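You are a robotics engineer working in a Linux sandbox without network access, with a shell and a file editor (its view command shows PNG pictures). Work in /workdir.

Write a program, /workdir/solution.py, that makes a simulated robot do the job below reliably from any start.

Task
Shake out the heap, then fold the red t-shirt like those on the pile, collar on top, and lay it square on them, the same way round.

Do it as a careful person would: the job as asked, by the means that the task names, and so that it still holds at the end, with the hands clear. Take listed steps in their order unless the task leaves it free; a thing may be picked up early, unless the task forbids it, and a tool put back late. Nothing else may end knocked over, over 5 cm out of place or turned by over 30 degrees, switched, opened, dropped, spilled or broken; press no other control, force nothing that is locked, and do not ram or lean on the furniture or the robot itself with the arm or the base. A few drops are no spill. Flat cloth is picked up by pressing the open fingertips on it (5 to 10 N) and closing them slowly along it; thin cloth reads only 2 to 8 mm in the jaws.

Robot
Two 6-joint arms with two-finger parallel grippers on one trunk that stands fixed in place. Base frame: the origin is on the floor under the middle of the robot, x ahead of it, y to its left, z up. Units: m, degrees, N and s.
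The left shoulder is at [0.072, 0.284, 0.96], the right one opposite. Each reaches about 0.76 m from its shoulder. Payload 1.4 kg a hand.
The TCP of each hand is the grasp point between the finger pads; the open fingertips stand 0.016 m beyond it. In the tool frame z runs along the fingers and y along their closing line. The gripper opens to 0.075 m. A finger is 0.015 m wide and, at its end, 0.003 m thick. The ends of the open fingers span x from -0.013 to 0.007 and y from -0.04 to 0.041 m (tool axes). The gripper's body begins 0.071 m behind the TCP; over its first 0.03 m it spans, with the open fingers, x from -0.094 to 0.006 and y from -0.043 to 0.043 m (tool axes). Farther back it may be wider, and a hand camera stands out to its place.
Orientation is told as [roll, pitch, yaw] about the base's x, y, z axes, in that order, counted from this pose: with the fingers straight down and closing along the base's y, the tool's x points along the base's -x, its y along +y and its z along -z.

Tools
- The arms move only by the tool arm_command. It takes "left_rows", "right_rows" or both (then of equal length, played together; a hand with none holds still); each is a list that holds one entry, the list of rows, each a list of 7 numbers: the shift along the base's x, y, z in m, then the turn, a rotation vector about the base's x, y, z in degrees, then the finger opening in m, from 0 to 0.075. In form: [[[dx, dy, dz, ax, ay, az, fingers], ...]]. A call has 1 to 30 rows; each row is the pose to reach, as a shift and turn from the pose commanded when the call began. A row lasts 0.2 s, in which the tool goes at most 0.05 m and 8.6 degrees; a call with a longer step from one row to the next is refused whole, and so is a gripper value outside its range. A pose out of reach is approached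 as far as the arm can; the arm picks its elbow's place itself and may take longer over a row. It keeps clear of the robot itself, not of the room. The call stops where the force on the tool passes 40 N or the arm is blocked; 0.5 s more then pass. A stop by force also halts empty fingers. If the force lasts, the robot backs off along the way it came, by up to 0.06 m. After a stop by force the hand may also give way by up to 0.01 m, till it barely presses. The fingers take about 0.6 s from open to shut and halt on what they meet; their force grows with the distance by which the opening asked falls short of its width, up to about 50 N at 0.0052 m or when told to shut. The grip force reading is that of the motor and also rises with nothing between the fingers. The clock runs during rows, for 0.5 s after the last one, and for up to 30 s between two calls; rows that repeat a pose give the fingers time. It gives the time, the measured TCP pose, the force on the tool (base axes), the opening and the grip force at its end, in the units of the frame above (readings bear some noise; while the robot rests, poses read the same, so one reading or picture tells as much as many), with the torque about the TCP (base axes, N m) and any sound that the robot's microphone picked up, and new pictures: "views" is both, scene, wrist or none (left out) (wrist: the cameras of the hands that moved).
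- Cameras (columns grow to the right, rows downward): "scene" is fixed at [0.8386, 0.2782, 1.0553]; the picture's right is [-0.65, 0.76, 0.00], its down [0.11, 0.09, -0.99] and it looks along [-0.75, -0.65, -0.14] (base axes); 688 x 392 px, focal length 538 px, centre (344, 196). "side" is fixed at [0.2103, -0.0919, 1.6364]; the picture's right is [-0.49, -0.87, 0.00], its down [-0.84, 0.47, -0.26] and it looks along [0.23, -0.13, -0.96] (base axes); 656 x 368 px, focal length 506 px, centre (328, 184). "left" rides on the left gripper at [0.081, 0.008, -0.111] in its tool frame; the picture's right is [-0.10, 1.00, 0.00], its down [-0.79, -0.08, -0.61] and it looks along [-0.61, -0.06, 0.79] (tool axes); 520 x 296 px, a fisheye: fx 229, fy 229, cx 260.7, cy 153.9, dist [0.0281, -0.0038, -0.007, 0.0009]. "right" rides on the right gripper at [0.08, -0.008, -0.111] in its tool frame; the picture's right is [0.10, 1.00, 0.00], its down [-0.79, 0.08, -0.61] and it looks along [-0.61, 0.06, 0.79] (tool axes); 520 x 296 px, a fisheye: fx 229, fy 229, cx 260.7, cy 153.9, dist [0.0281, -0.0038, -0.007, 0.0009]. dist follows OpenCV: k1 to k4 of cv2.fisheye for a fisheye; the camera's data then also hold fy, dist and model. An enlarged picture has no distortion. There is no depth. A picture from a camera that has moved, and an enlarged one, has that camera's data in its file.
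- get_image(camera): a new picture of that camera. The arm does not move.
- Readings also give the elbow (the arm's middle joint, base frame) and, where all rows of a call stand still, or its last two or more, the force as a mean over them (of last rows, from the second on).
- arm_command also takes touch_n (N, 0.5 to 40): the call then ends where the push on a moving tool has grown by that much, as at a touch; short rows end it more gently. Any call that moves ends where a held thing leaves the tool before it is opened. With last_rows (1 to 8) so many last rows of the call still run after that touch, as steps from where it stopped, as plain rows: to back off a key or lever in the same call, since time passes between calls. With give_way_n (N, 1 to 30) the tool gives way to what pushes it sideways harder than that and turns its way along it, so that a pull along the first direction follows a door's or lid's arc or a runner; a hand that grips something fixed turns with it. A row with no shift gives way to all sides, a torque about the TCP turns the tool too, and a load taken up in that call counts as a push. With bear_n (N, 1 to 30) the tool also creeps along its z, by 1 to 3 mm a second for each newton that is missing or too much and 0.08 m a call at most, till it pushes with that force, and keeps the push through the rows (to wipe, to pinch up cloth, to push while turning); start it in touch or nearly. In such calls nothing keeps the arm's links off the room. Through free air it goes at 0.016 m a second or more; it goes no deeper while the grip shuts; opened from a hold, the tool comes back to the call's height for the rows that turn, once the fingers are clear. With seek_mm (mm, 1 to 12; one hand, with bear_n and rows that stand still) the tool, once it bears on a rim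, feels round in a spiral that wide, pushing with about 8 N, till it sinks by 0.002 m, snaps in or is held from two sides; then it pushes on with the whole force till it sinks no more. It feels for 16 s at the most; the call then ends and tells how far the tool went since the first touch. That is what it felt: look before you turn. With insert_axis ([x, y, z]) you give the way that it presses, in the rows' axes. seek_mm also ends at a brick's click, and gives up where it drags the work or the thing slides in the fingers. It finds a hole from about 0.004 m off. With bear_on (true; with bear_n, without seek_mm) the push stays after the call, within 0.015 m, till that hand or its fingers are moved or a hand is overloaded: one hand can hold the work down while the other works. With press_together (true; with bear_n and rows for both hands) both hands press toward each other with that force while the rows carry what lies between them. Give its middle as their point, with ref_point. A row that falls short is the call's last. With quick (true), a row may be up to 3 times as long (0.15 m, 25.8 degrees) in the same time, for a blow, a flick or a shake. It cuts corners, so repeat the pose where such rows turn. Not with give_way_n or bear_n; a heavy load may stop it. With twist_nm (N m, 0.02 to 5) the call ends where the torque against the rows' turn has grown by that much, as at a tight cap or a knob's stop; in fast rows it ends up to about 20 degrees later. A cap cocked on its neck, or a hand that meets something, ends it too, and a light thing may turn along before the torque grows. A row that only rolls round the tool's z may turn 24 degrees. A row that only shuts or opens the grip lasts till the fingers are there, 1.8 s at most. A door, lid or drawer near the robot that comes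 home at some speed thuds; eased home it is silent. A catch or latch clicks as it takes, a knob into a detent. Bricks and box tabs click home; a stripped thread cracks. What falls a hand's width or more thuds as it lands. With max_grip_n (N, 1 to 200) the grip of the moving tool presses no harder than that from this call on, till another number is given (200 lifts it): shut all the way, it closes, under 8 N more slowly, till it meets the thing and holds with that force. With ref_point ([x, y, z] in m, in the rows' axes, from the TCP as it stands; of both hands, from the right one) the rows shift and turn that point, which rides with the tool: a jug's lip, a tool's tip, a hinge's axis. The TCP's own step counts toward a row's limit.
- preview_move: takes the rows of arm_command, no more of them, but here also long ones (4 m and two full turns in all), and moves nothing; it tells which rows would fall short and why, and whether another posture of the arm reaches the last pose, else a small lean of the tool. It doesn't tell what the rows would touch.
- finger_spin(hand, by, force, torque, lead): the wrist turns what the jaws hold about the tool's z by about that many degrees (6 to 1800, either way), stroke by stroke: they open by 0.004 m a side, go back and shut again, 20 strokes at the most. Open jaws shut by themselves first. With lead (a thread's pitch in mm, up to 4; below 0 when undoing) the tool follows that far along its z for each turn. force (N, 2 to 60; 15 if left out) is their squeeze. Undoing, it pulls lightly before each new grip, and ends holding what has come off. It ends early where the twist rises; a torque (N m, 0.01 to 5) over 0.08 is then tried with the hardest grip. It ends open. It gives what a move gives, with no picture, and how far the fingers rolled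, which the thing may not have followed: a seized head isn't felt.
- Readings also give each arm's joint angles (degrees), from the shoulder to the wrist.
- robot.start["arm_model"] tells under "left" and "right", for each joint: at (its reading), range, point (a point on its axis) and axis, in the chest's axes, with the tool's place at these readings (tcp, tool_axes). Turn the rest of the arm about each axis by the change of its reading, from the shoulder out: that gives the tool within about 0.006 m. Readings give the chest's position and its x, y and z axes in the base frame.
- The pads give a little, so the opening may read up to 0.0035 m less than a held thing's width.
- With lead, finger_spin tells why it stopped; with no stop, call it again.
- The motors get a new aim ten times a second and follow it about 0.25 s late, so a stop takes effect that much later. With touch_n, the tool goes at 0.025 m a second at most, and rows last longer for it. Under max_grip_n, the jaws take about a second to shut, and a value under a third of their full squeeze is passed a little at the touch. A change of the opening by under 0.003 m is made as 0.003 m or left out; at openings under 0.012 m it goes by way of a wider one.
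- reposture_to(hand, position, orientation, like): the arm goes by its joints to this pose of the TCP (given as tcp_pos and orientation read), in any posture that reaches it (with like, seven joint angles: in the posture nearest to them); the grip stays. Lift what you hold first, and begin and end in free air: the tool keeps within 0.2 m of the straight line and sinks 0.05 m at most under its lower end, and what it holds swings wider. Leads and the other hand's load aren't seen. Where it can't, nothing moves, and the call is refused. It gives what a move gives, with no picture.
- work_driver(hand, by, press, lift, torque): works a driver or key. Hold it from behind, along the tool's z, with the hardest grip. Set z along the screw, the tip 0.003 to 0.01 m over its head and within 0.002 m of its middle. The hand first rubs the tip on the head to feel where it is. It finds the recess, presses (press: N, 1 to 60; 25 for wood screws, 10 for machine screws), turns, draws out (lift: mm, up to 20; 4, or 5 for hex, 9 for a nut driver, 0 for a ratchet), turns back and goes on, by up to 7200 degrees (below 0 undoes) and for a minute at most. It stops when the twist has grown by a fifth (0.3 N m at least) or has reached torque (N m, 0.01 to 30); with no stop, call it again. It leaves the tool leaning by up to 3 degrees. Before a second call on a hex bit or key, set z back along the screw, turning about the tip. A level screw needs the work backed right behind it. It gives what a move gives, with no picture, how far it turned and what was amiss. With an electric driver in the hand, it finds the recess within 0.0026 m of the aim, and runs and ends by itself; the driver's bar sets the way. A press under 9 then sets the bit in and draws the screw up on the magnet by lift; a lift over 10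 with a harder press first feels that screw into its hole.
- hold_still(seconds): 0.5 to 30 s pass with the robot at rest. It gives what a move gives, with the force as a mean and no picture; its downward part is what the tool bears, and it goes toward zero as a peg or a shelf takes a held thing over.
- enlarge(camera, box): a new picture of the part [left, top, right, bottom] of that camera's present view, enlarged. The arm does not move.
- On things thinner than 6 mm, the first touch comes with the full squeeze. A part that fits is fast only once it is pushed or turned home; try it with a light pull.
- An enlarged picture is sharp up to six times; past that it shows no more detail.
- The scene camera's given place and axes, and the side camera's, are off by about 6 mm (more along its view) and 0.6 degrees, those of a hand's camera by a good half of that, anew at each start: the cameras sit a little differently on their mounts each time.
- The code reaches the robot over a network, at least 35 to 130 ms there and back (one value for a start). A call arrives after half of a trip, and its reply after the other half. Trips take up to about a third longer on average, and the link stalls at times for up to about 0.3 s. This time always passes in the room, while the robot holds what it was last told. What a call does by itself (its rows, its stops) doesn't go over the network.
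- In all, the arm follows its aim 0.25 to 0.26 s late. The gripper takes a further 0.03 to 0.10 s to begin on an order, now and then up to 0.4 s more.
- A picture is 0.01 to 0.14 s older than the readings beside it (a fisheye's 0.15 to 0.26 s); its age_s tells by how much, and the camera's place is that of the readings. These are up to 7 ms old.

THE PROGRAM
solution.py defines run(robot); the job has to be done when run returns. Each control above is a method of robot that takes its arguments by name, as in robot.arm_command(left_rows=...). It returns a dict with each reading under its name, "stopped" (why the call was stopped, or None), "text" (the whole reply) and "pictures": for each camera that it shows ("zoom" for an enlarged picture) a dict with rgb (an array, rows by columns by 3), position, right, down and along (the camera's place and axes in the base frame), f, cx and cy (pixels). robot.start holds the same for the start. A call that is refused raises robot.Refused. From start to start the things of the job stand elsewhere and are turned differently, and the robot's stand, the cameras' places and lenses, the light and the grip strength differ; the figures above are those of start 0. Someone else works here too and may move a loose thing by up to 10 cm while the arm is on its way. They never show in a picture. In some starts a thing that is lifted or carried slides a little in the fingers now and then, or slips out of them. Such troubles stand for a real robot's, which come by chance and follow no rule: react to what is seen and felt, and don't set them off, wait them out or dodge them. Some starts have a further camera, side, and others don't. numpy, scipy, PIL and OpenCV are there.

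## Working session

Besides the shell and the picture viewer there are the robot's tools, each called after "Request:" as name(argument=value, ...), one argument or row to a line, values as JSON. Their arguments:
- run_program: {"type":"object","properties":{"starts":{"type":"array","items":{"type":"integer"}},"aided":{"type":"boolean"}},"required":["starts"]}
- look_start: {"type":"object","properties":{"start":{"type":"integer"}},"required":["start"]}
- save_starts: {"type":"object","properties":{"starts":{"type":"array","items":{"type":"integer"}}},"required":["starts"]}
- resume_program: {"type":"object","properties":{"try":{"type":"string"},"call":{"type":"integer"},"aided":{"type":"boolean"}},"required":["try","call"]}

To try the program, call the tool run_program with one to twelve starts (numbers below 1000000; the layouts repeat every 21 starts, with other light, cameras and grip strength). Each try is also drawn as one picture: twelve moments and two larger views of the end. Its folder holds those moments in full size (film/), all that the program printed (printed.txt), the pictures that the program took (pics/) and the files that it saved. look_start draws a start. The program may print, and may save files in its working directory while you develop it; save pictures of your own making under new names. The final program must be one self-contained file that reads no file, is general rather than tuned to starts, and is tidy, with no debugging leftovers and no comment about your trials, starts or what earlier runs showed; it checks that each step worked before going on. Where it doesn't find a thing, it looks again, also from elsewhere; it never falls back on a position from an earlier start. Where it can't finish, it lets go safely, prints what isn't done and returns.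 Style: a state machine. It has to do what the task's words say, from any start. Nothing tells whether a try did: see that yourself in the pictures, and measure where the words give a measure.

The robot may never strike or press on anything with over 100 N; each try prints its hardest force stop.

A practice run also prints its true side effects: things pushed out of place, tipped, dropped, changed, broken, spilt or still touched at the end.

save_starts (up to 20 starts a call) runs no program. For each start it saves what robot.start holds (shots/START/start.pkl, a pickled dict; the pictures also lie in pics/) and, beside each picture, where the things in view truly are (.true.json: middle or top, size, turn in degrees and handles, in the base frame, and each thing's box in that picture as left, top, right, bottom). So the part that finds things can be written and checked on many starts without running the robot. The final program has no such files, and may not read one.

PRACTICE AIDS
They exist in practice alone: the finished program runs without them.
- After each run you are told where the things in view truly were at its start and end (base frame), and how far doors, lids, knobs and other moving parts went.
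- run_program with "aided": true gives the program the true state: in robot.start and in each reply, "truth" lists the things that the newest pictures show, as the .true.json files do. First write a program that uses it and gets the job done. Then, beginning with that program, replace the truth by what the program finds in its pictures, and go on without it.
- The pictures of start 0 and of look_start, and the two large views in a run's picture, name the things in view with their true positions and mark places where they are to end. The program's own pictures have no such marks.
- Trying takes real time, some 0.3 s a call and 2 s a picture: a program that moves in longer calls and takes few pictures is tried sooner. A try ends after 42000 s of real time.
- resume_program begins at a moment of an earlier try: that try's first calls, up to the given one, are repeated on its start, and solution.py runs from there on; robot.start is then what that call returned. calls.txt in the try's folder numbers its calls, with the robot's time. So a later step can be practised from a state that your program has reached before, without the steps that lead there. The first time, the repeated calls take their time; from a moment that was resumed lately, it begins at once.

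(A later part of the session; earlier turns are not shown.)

```bash
cd /workdir; cat > src/base.py <<'EOF'
import time
import numpy as np, cv2
from scipy.spatial.transform import Rotation as Rot
np.set_printoptions(precision=3,suppress=True,linewidth=200)
HANDS=('left','right')
R0=np.diag([-1.,1,-1])
SIDE={'left':-1.,'right':1.}
BASE={'left':np.array([.06,.3,.96]),'right':np.array([.06,-.3,.96])}
UPPER,FORE,FORE_UP,LINK,HAND_Z,HAND_X=.264,.245,.06,.074,.1663,.044
LOW=np.array([-148,-88,2,-88,2,-118.]); HIGH=np.array([173,118,175,88,178,118.])
def rx(a):
    c,s=np.cos(np.radians(a)),np.sin(np.radians(a)); return np.array([[1,0,0],[0,c,-s],[0,s,c]])
def ry(a):
    c,s=np.cos(np.radians(a)),np.sin(np.radians(a)); return np.array([[c,0,s],[0,1,0],[-s,0,c]])
def rz(a):
    c,s=np.cos(np.radians(a)),np.sin(np.radians(a)); return np.array([[c,-s,0],[s,c,0],[0,0,1]])
def ori(yaw=0,tilt=0,spin=0):
    return rz(yaw)@ry(-tilt)@rz(spin)@R0
def chain(h,q):
    s=SIDE[h]; R=rz(s*q[0]); sh=BASE[h]+R@[.02,0,0]
    R=R@ry(q[1]); el=sh+R@[0,0,UPPER]
    R=R@ry(q[2]-90); j4=el+R@[FORE,0,FORE_UP]
    R=R@ry(q[3]-90); w=j4+R@[0,0,-LINK]
    R=R@rx(-s*(q[4]-90))@rz(-s*q[5])@R0
    return sh,el,j4,w,w+R@[HAND_X,0,HAND_Z],R
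def fk(h,q): return chain(h,q)[4:]
def ik(h,p,R):
    s=SIDE[h]; w=p-R@[HAND_X,0,HAND_Z]-BASE[h]
    az=np.degrees(np.arctan2(w[1],w[0])); M=rz(-az)@R@R0
    phi=np.degrees(np.arctan2(M[0,2],M[2,2])); a=np.degrees(np.arcsin(np.clip(-M[1,2],-1,1))); b=np.degrees(np.arctan2(M[1,0],M[1,1]))
    x=np.hypot(w[0],w[1])-.02+LINK*np.sin(np.radians(phi)); z=w[2]+LINK*np.cos(np.radians(phi))
    L=np.hypot(FORE,FORE_UP); d=np.hypot(x,z)
    c=(d*d-UPPER**2-L*L)/(2*UPPER*L)
    if abs(c)>1: return None
    e=np.arccos(c); q2=np.degrees(np.arctan2(x,z)-np.arctan2(L*np.sin(e),UPPER+L*c))
    q3=np.degrees(e+np.arctan2(FORE_UP,FORE))
    return np.array([s*az,q2,q3,phi-q2-q3+180,90-s*a,-s*b])
def margin(h,p,R):
    q=ik(h,np.asarray(p,float),R)
    if q is None: return -99.
    return min((q-LOW).min(),(HIGH-q).min(),(q[2]-25)*.5)
def pose(r,h):
    return np.array(r[h+'_tcp_pos']), Rot.from_euler('xyz',r[h+'_orientation'],degrees=True).as_matrix()@R0
def rotvec(R): return Rot.from_matrix(R).as_rotvec(degrees=True)
def rotm(v): return Rot.from_rotvec(v,degrees=True).as_matrix()
def line(a,b,step=.045,turn=8,n=None):
    (p0,Ra),(p1,Rb)=a,b; p1=np.array(p1,float); rv=rotvec(Rb@Ra.T)
    n=n or int(max(1,np.ceil(np.linalg.norm(p1-p0)/step),np.ceil(np.linalg.norm(rv)/turn)))
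    return [(p0+(p1-p0)*i/n,rotm(rv*i/n)@Ra) for i in range(1,n+1)]
def jline(h,a,b,step=.045,turn=8):
    qa,qb=ik(h,*a),ik(h,np.array(b[0],float),b[1])
    for n in range(1,100):
        P=[fk(h,qa+(qb-qa)*i/n) for i in range(n+1)]
        if all(np.linalg.norm(u[0]-v[0])<step and np.linalg.norm(rotvec(u[1]@v[1].T))<turn for u,v in zip(P,P[1:])): return P[1:]
class Bot:
    def __init__(s,robot):
        s.robot=robot; s.r=robot.start
        s.cmd={h:pose(s.r,h) for h in HANDS}; s.g={h:(.075 if s.r[h+'_gripper_width']>.02 else 0.) for h in HANDS}
    def play(s,paths,**kw):
        n=max(len(p) for p in paths.values())
        for i0 in range(0,n,30):
            args={}; end={}
            for h,P in paths.items():
                p0,Ra=s.cmd[h]; rows=[]
                for i in range(i0,min(n,i0+30)):
                    w=P[min(i,len(P)-1)]
                    if len(w)>2: s.g[h]=w[2]
                    rows.append([float(v) for v in(*(w[0]-p0),*rotvec(w[1]@Ra.T),s.g[h])]); end[h]=w[:2]
                    if margin(h,w[0],w[1])<0: print('!! margin',h,i,w[0],ik(h,w[0],w[1]))
                args[h+'_rows']=[rows]
            k=dict(kw)
            if i0+30<n: k.pop('views',None)
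            t=time.time()
            s.r=r=s.robot.arm_command(**args,**k)
            extra=[l for l in r['text'].split('\n') if not l.startswith(('t:','left_','right_','chest','left joints','right joints'))]
            for h in paths:
                s.cmd[h]=end[h]
                if r['stopped'] or any('out of reach' in l for l in extra) or 'bear_n' in kw: s.cmd[h]=pose(r,h)
                p,R=pose(r,h)
                print('t%.1f'%r['t'],h[0],'cmd',end[h][0],'err',(p-end[h][0])*1000,rotvec(R@end[h][1].T).round(1),'F',r[h+'_force'],'w',r[h+'_gripper_width'],r[h+'_grip_force'],'real %.0f'%(time.time()-t),r['stopped'] or '',*extra)
            if r['stopped']: break
        return s.r
    def go(s,h,p=None,R=None,g=None,step=.045,hold=0,joint=False,**kw):
        b=(s.cmd[h][0] if p is None else np.array(p,float),s.cmd[h][1] if R is None else R)
        P=jline(h,s.cmd[h],b,step) if joint else line(s.cmd[h],b,step)
        if g is not None: s.g[h]=g
        return s.play({h:P+[P[-1]]*hold},**kw)
EOF
python3 - <<'EOF'
import sys; sys.path.insert(0,'src')
from base import *
import pickle
d=pickle.load(open('shots/0/start.pkl','rb'))
for h in HANDS:
    print(ik(h,*pose(d,h)), d[h+'_joint angles'])
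    q=np.array([20,10,80,40,120,-50.]); print(ik(h,*fk(h,q)))
print(fk('right',[53.0, -14.0,  83.5, 28.1, 133.4, -14.7]), Rot.from_euler('xyz',[-74.3, -69.4, 84.6],degrees=True).as_matrix()@R0)
# reach: max radius for z, tilt
for z in [.75,.8,.9,1.,1.1,1.2,1.3,1.4,1.5]:
    o=[]
    for t in [-20,0,15,30,45,60,75,90]:
        rs=[r for r in np.arange(.05,.9,.01) if margin('right',[.06+r,-.3,z],ori(0,t))>1]
        o.append('%3d:%.2f-%.2f'%(t,min(rs),max(rs)) if rs else '%3d:   --    '%t)
    print(z,*o)
EOF
cat > solution.py <<'EOF'
import sys; sys.path.insert(0,'/workdir/src')
from base import *
def run(robot):
    b=Bot(robot)
    c=[t for t in robot.start['truth'] if t['name'].startswith('red')][0]['centre']
    b.go('left',[.33,.2,1.1],ori(-30,35),joint=True)
    b.go('right',[.40,-.58,.98],ori(-40,10),joint=True,views='wrist')
    r=robot.enlarge(camera='right',box=[160,20,360,200])
    b.go('right',[c[0],c[1],.95],ori(0,5),views='wrist')
    b.go('right',[c[0],c[1],.82])
    b.go('right',g=0,hold=3)
    b.go('right',[c[0],c[1],1.0],ori(0,20))
    b.go('right',[.45,-.28,1.38],ori(10,80),hold=4,views='both',joint=True)
    print(b.r.get('truth'))
    b.go('left',[.33,.1,1.1],ori(-70,55),views='wrist',joint=True)
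    r=robot.enlarge(camera='left',box=[110,0,410,296])
    b.go('right',[.6,-.28,1.38],ori(0,80))
    b.go('right',[.6,-.28,1.1],ori(0,60))
    b.go('right',[.3,-.28,.85],ori(0,0),hold=2,views='both')
    print(b.r.get('truth'))
    b.go('right',g=.075,hold=2)
    b.go('right',[.4,-.28,1.2],ori(0,35),views='both')
    robot.get_image(camera='side')
EOF
```

```text
[51.248 31.647 61.893 84.354 89.583 51.039] [51.2, 31.5, 0.0, 62.1, 84.2, 89.6, 51.1]
[ 20.  10.  80.  40. 120. -50.]
[ -2.403  -9.997 112.813  76.994  89.79   -2.903] [-2.4, -10.0, 0.0, 112.8, 77.1, 89.8, -2.9]
[ 20.  10.  80.  40. 120. -50.]
(array([ 0.365, -0.099,  1.291]), array([[-0.034, -0.185,  0.982],
       [-0.351,  0.922,  0.162],
       [-0.936, -0.339, -0.096]])) [[-0.033 -0.185  0.982]
 [-0.35   0.923  0.162]
 [-0.936 -0.339 -0.095]]
0.75 -20:0.05-0.40   0:0.07-0.48  15:0.13-0.55  30:0.19-0.61  45:0.25-0.67  60:0.33-0.71  75:0.47-0.74  90:0.59-0.74
0.8 -20:0.05-0.39   0:0.05-0.48  15:0.08-0.54  30:0.16-0.61  45:0.24-0.66  60:0.30-0.71  75:0.43-0.75  90:0.57-0.75
0.9 -20:0.05-0.32   0:0.05-0.45  15:0.05-0.51  30:0.05-0.58  45:0.12-0.65  60:0.19-0.70  75:0.32-0.75  90:0.48-0.77
1.0 -20:   --       0:0.11-0.34  15:0.07-0.46  30:0.06-0.53  45:0.09-0.61  60:0.13-0.67  75:0.20-0.73  90:0.30-0.76
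1.1 -20:   --       0:   --      15:   --      30:0.13-0.45  45:0.09-0.54  60:0.13-0.62  75:0.15-0.69  90:0.19-0.73
1.2 -20:   --       0:   --      15:   --      30:   --      45:0.18-0.42  60:0.13-0.52  75:0.15-0.62  90:0.17-0.68
1.3 -20:   --       0:   --      15:   --      30:   --      45:   --      60:0.25-0.32  75:0.15-0.49  90:0.17-0.60
1.4 -20:   --       0:   --      15:   --      30:   --      45:   --      60:   --      75:   --      90:0.17-0.42
1.5 -20:   --       0:   --      15:   --      30:   --      45:   --      60:   --      75:   --      90:   --    
```

Request:
run_program(
  starts=[0],
  aided=true,
)

```text
start 0: the program crashed; ended at 12 s after 7 calls; force stops 0; side effects: kids tee is still touched; picture: runs/005_start0/film.png
truly, at the start (base frame, m): red t-shirt middle [0.406, -0.313, 0.774], its own corners (two of the hem, then the upper outer ends) [[0.34, -0.314, 0.742], [0.387, -0.317, 0.742], [0.435, -0.407, 0.741], [0.357, -0.24, 0.741]], the middle of its top edge [0.479, -0.313, 0.747], 19% lying open; cardboard flat middle [0.591, 0.096, 0.767], turned -113.0 degrees
truly, at the end (base frame, m): red t-shirt middle [0.406, -0.31, 0.878], its own corners (two of the hem, then the upper outer ends) [[0.359, -0.341, 0.836], [0.388, -0.314, 0.871], [0.532, -0.298, 0.763], [0.304, -0.34, 0.748]], the middle of its top edge [0.418, -0.277, 0.763], 15% lying open; folded yellow t-shirt middle [0.468, -0.65, 0.771], turned -88.0 degrees; folded blue t-shirt middle [0.468, -0.657, 0.75], turned -90.0 degrees; cardboard flat middle [0.591, 0.096, 0.767], turned -113.0 degrees
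t2.0 l cmd [0.33 0.2  1.1 ] err [-1.5  0.1 -1. ] [0.3 0.6 0.6] F [-0.1, -0.8, -0.1] w 0.075 0.0 real 5 
t4.2 r cmd [ 0.4  -0.58  0.98] err [0.2 1.2 2.8] [-0.4 -0.3  0.4] F [-7.3, 5.3, -3.6] w 0.075 0.0 real 6 
t6.1 r cmd [ 0.406 -0.313  0.95 ] err [ 0.  -1.5 -1.9] [ 0.2  0.7 -0.1] F [3.6, -0.1, 1.7] w 0.075 0.0 real 6 
t7.3 r cmd [ 0.406 -0.313  0.82 ] err [ 3.5 -0.5  5.6] [ 0.2 -0.7 -0.1] F [-1.5, -0.2, 0.9] w 0.075 0.0 real 11 
t10.4 r cmd [ 0.406 -0.313  0.82 ] err [ 1.7 -1.   2.6] [-0.  -0.3 -0.2] F [-3.2, -0.7, 1.4] w 0.0046 50.0 real 40 
t12.0 r cmd [ 0.406 -0.313  1.   ] err [-0.6 -0.4 -6. ] [-0.   1.2  0. ] F [4.0, -0.3, 1.2] w 0.0046 49.9 real 22 
Traceback (most recent call last):
  File "solution.py", line 13, in run
    b.go('right',[.45,-.28,1.38],ori(10,80),hold=4,views='both',joint=True)
    ~~~~^^^^^^^^^^^^^^^^^^^^^^^^^^^^^^^^^^^^^^^^^^^^^^^^^^^^^^^^^^^^^^^^^^^
  File "/workdir/src/base.py", line 85, in go
    P=jline(h,s.cmd[h],b,step) if joint else line(s.cmd[h],b,step)
      ~~~~~^^^^^^^^^^^^^^^^^^^
  File "/workdir/src/base.py", line 53, in jline
    P=[fk(h,qa+(qb-qa)*i/n) for i in range(n+1)]
                ~~^~~
TypeError: unsupported operand type(s) for -: 'NoneType' and 'float'
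```

```bash
cd /workdir; cat > mont.py <<'EOF'
import sys,cv2,numpy as np
# usage: mont.py out cols width files...
out,cols,W=sys.argv[1],int(sys.argv[2]),int(sys.argv[3]); ims=[]
for f in sys.argv[4:]:
    im=cv2.imread(f); s=W/im.shape[1]
    im=cv2.resize(im,None,fx=s,fy=s,interpolation=cv2.INTER_AREA if s<1 else cv2.INTER_CUBIC)[:,:W]
    p=f.split('/'); cv2.putText(im,(p[1] if len(p)>2 else '')+' '+p[-1][:-4],(4,14),0,.45,(255,255,0),1); ims.append(im)
rows=[]
for i in range(0,len(ims),cols):
    r=ims[i:i+cols]; H=max(x.shape[0] for x in r); M=np.zeros((H,W*cols,3),np.uint8)
    for j,x in enumerate(r): M[:x.shape[0],j*W:j*W+x.shape[1]]=x
    rows.append(M)
cv2.imwrite(out,np.vstack(rows))
EOF
R=runs/005_start0; ls $R/pics $R/film | tr '\n' ' '; python3 mont.py view/a.jpg 2 700 $R/pics/00[1-9]*.png $R/film/11*
```

```text
runs/005_start0/film: 00_0s.png 01_0s.png 02_6s.png 03_6s.png 04_6s.png 05_6s.png 06_12s.png 07_12s.png 08_12s.png 09_12s.png 10_12s.png 11_12s.png  runs/005_start0/pics: 000_left.json 000_left.png 000_right.json 000_right.png 000_scene.json 000_scene.png 000_side.json 000_side.png 002_right.json 002_right.png 003_zoom.json 003_zoom.png 004_right.json 004_right.png 
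```

View /workdir/view/a.jpg

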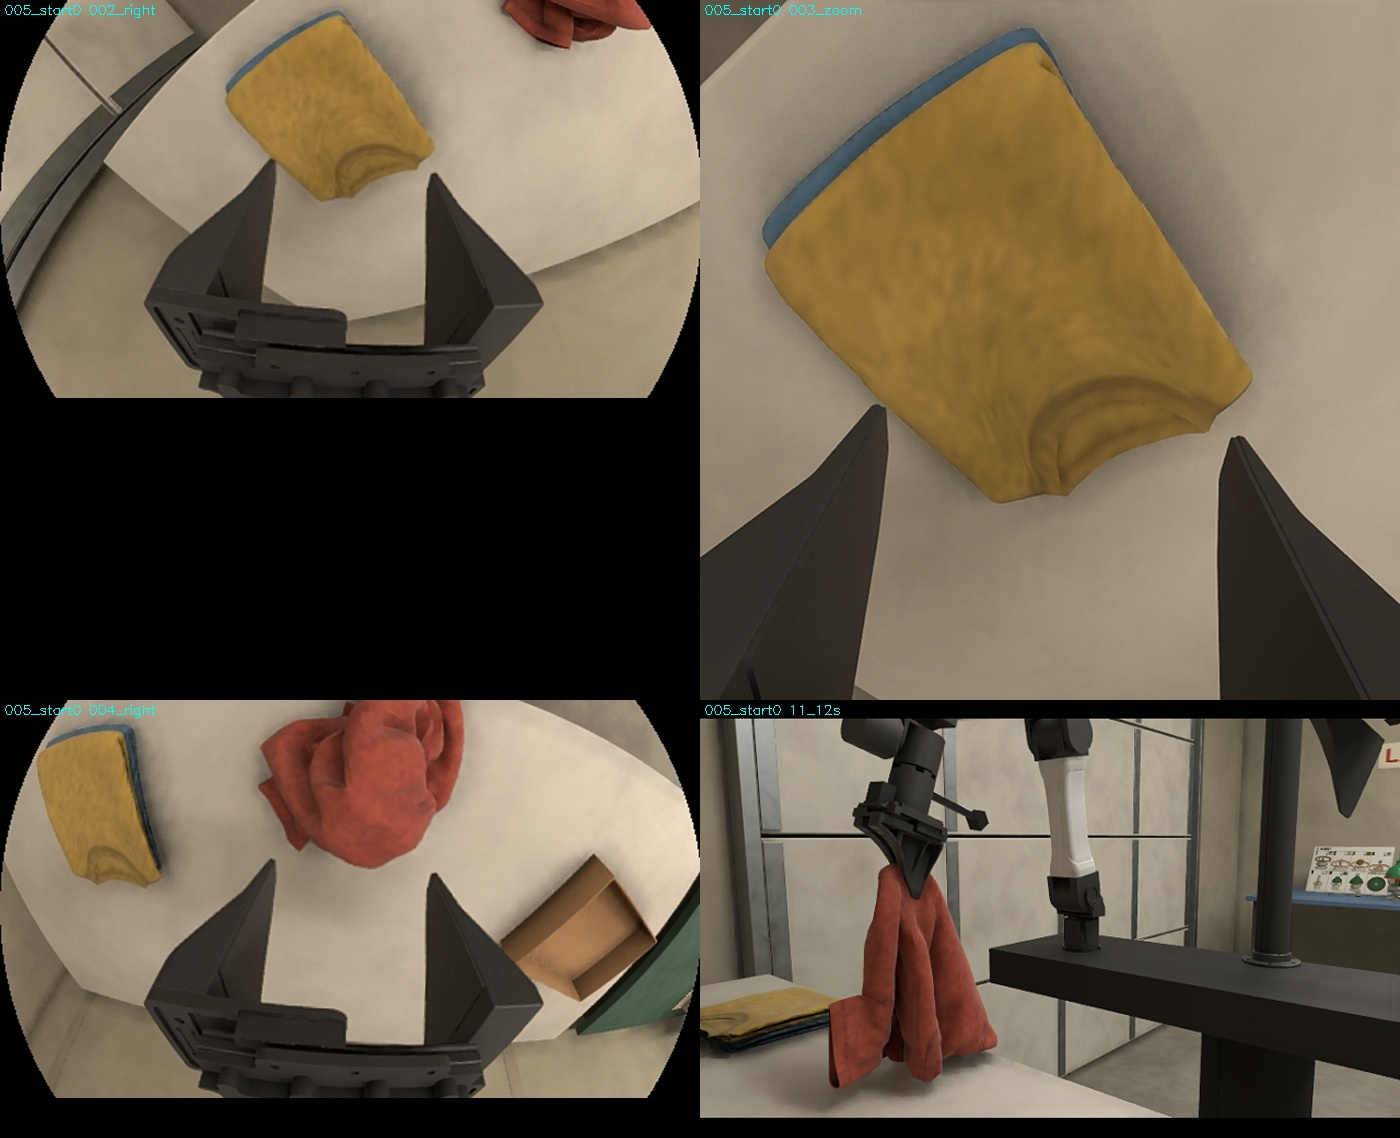

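```bash
cd /workdir; cat >> src/base.py <<'EOF'
def project(c,P):
    P=np.asarray(P,float)-c['position']; x,y,z=P@c['right'],P@c['down'],P@c['along']
    if 'dist' in c:
        r=np.hypot(x,y)+1e-12; t=np.arctan2(r,z); k=c['dist']; t2=t*t
        td=t*(1+t2*(k[0]+t2*(k[1]+t2*(k[2]+t2*k[3]))))
        return np.stack([c['cx']+c['f']*td*x/r,c['cy']+c['fy']*td*y/r],-1)
    z=np.maximum(z,1e-6)
    return np.stack([c['cx']+c['f']*x/z,c['cy']+c['f']*y/z],-1)
def rays(c,uv):
    uv=np.asarray(uv,float); x=(uv[...,0]-c['cx'])/c['f']; y=(uv[...,1]-c['cy'])/c.get('fy',c['f']); z=np.ones_like(x)
    if 'dist' in c:
        td=np.hypot(x,y)+1e-12; t=td.copy(); k=c['dist']
        for _ in range(8):
            t2=t*t; t=td/(1+t2*(k[0]+t2*(k[1]+t2*(k[2]+t2*k[3]))))
        x,y,z=x/td*np.sin(t),y/td*np.sin(t),np.cos(t)
    d=x[...,None]*c['right']+y[...,None]*c['down']+z[...,None]*c['along']
    return d/np.linalg.norm(d,axis=-1,keepdims=True)
def on_plane(c,uv,z):
    d=rays(c,uv); return c['position']+d*((z-c['position'][2])/d[...,2])[...,None]
EOF
cat > solution.py <<'EOF'
import sys,pickle; sys.path.insert(0,'/workdir/src')
from base import *
def run(robot):
    b=Bot(robot); log=[robot.start]
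    def pol(h,az,r,z,tilt,spin=0,dy=0): return (BASE[h]*[1,1,0]+rz(az)@[r,0,0]+[0,0,z],ori(az+dy,tilt,spin))
    L=[pol('left',-20,.35,1.15,40),pol('left',-45,.45,1.15,45),pol('left',-20,.35,.98,5),pol('left',0,.5,1.25,65),pol('left',0,.3,1.15,40)]
    Rr=[pol('right',-45,.45,1.05,22),pol('right',-45,.55,1.0,35),pol('right',0,.40,1.2,47),pol('right',0,.36,.98,5),pol('right',10,.5,1.2,60,spin=60)]
    for l,r in zip(L,Rr):
        b.play({'left':jline('left',b.cmd['left'],l),'right':jline('right',b.cmd['right'],r)},views='wrist'); log.append(b.r)
    log.append(robot.get_image(camera='scene'))
    if 'side' in robot.start['pictures']: log.append(robot.get_image(camera='side'))
    pickle.dump(log,open('log.pkl','wb'))
EOF
python3 - <<'EOF'
import sys; sys.path.insert(0,'/workdir/src')
from base import *
def pol(h,az,r,z,tilt,spin=0,dy=0): return (BASE[h]*[1,1,0]+rz(az)@[r,0,0]+[0,0,z],ori(az+dy,tilt,spin))
L=[pol('left',-20,.35,1.15,40),pol('left',-45,.45,1.15,45),pol('left',-20,.35,.98,5),pol('left',0,.5,1.25,65),pol('left',0,.3,1.15,40)]
Rr=[pol('right',-45,.45,1.05,22),pol('right',-45,.55,1.0,35),pol('right',0,.40,1.2,47),pol('right',0,.36,.98,5),pol('right',10,.5,1.2,60,spin=60)]
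print([round(margin('left',*l)) for l in L],[round(margin('right',*l)) for l in Rr])
EOF
```

```text
[18, 14, 12, -1, 17] [6, 8, 11, 11, 18]
```

```bash
cd /workdir; sed -i "s/pol('left',0,.5,1.25,65)/pol('left',0,.45,1.22,62)/" solution.py
```

```text
(no output)
```

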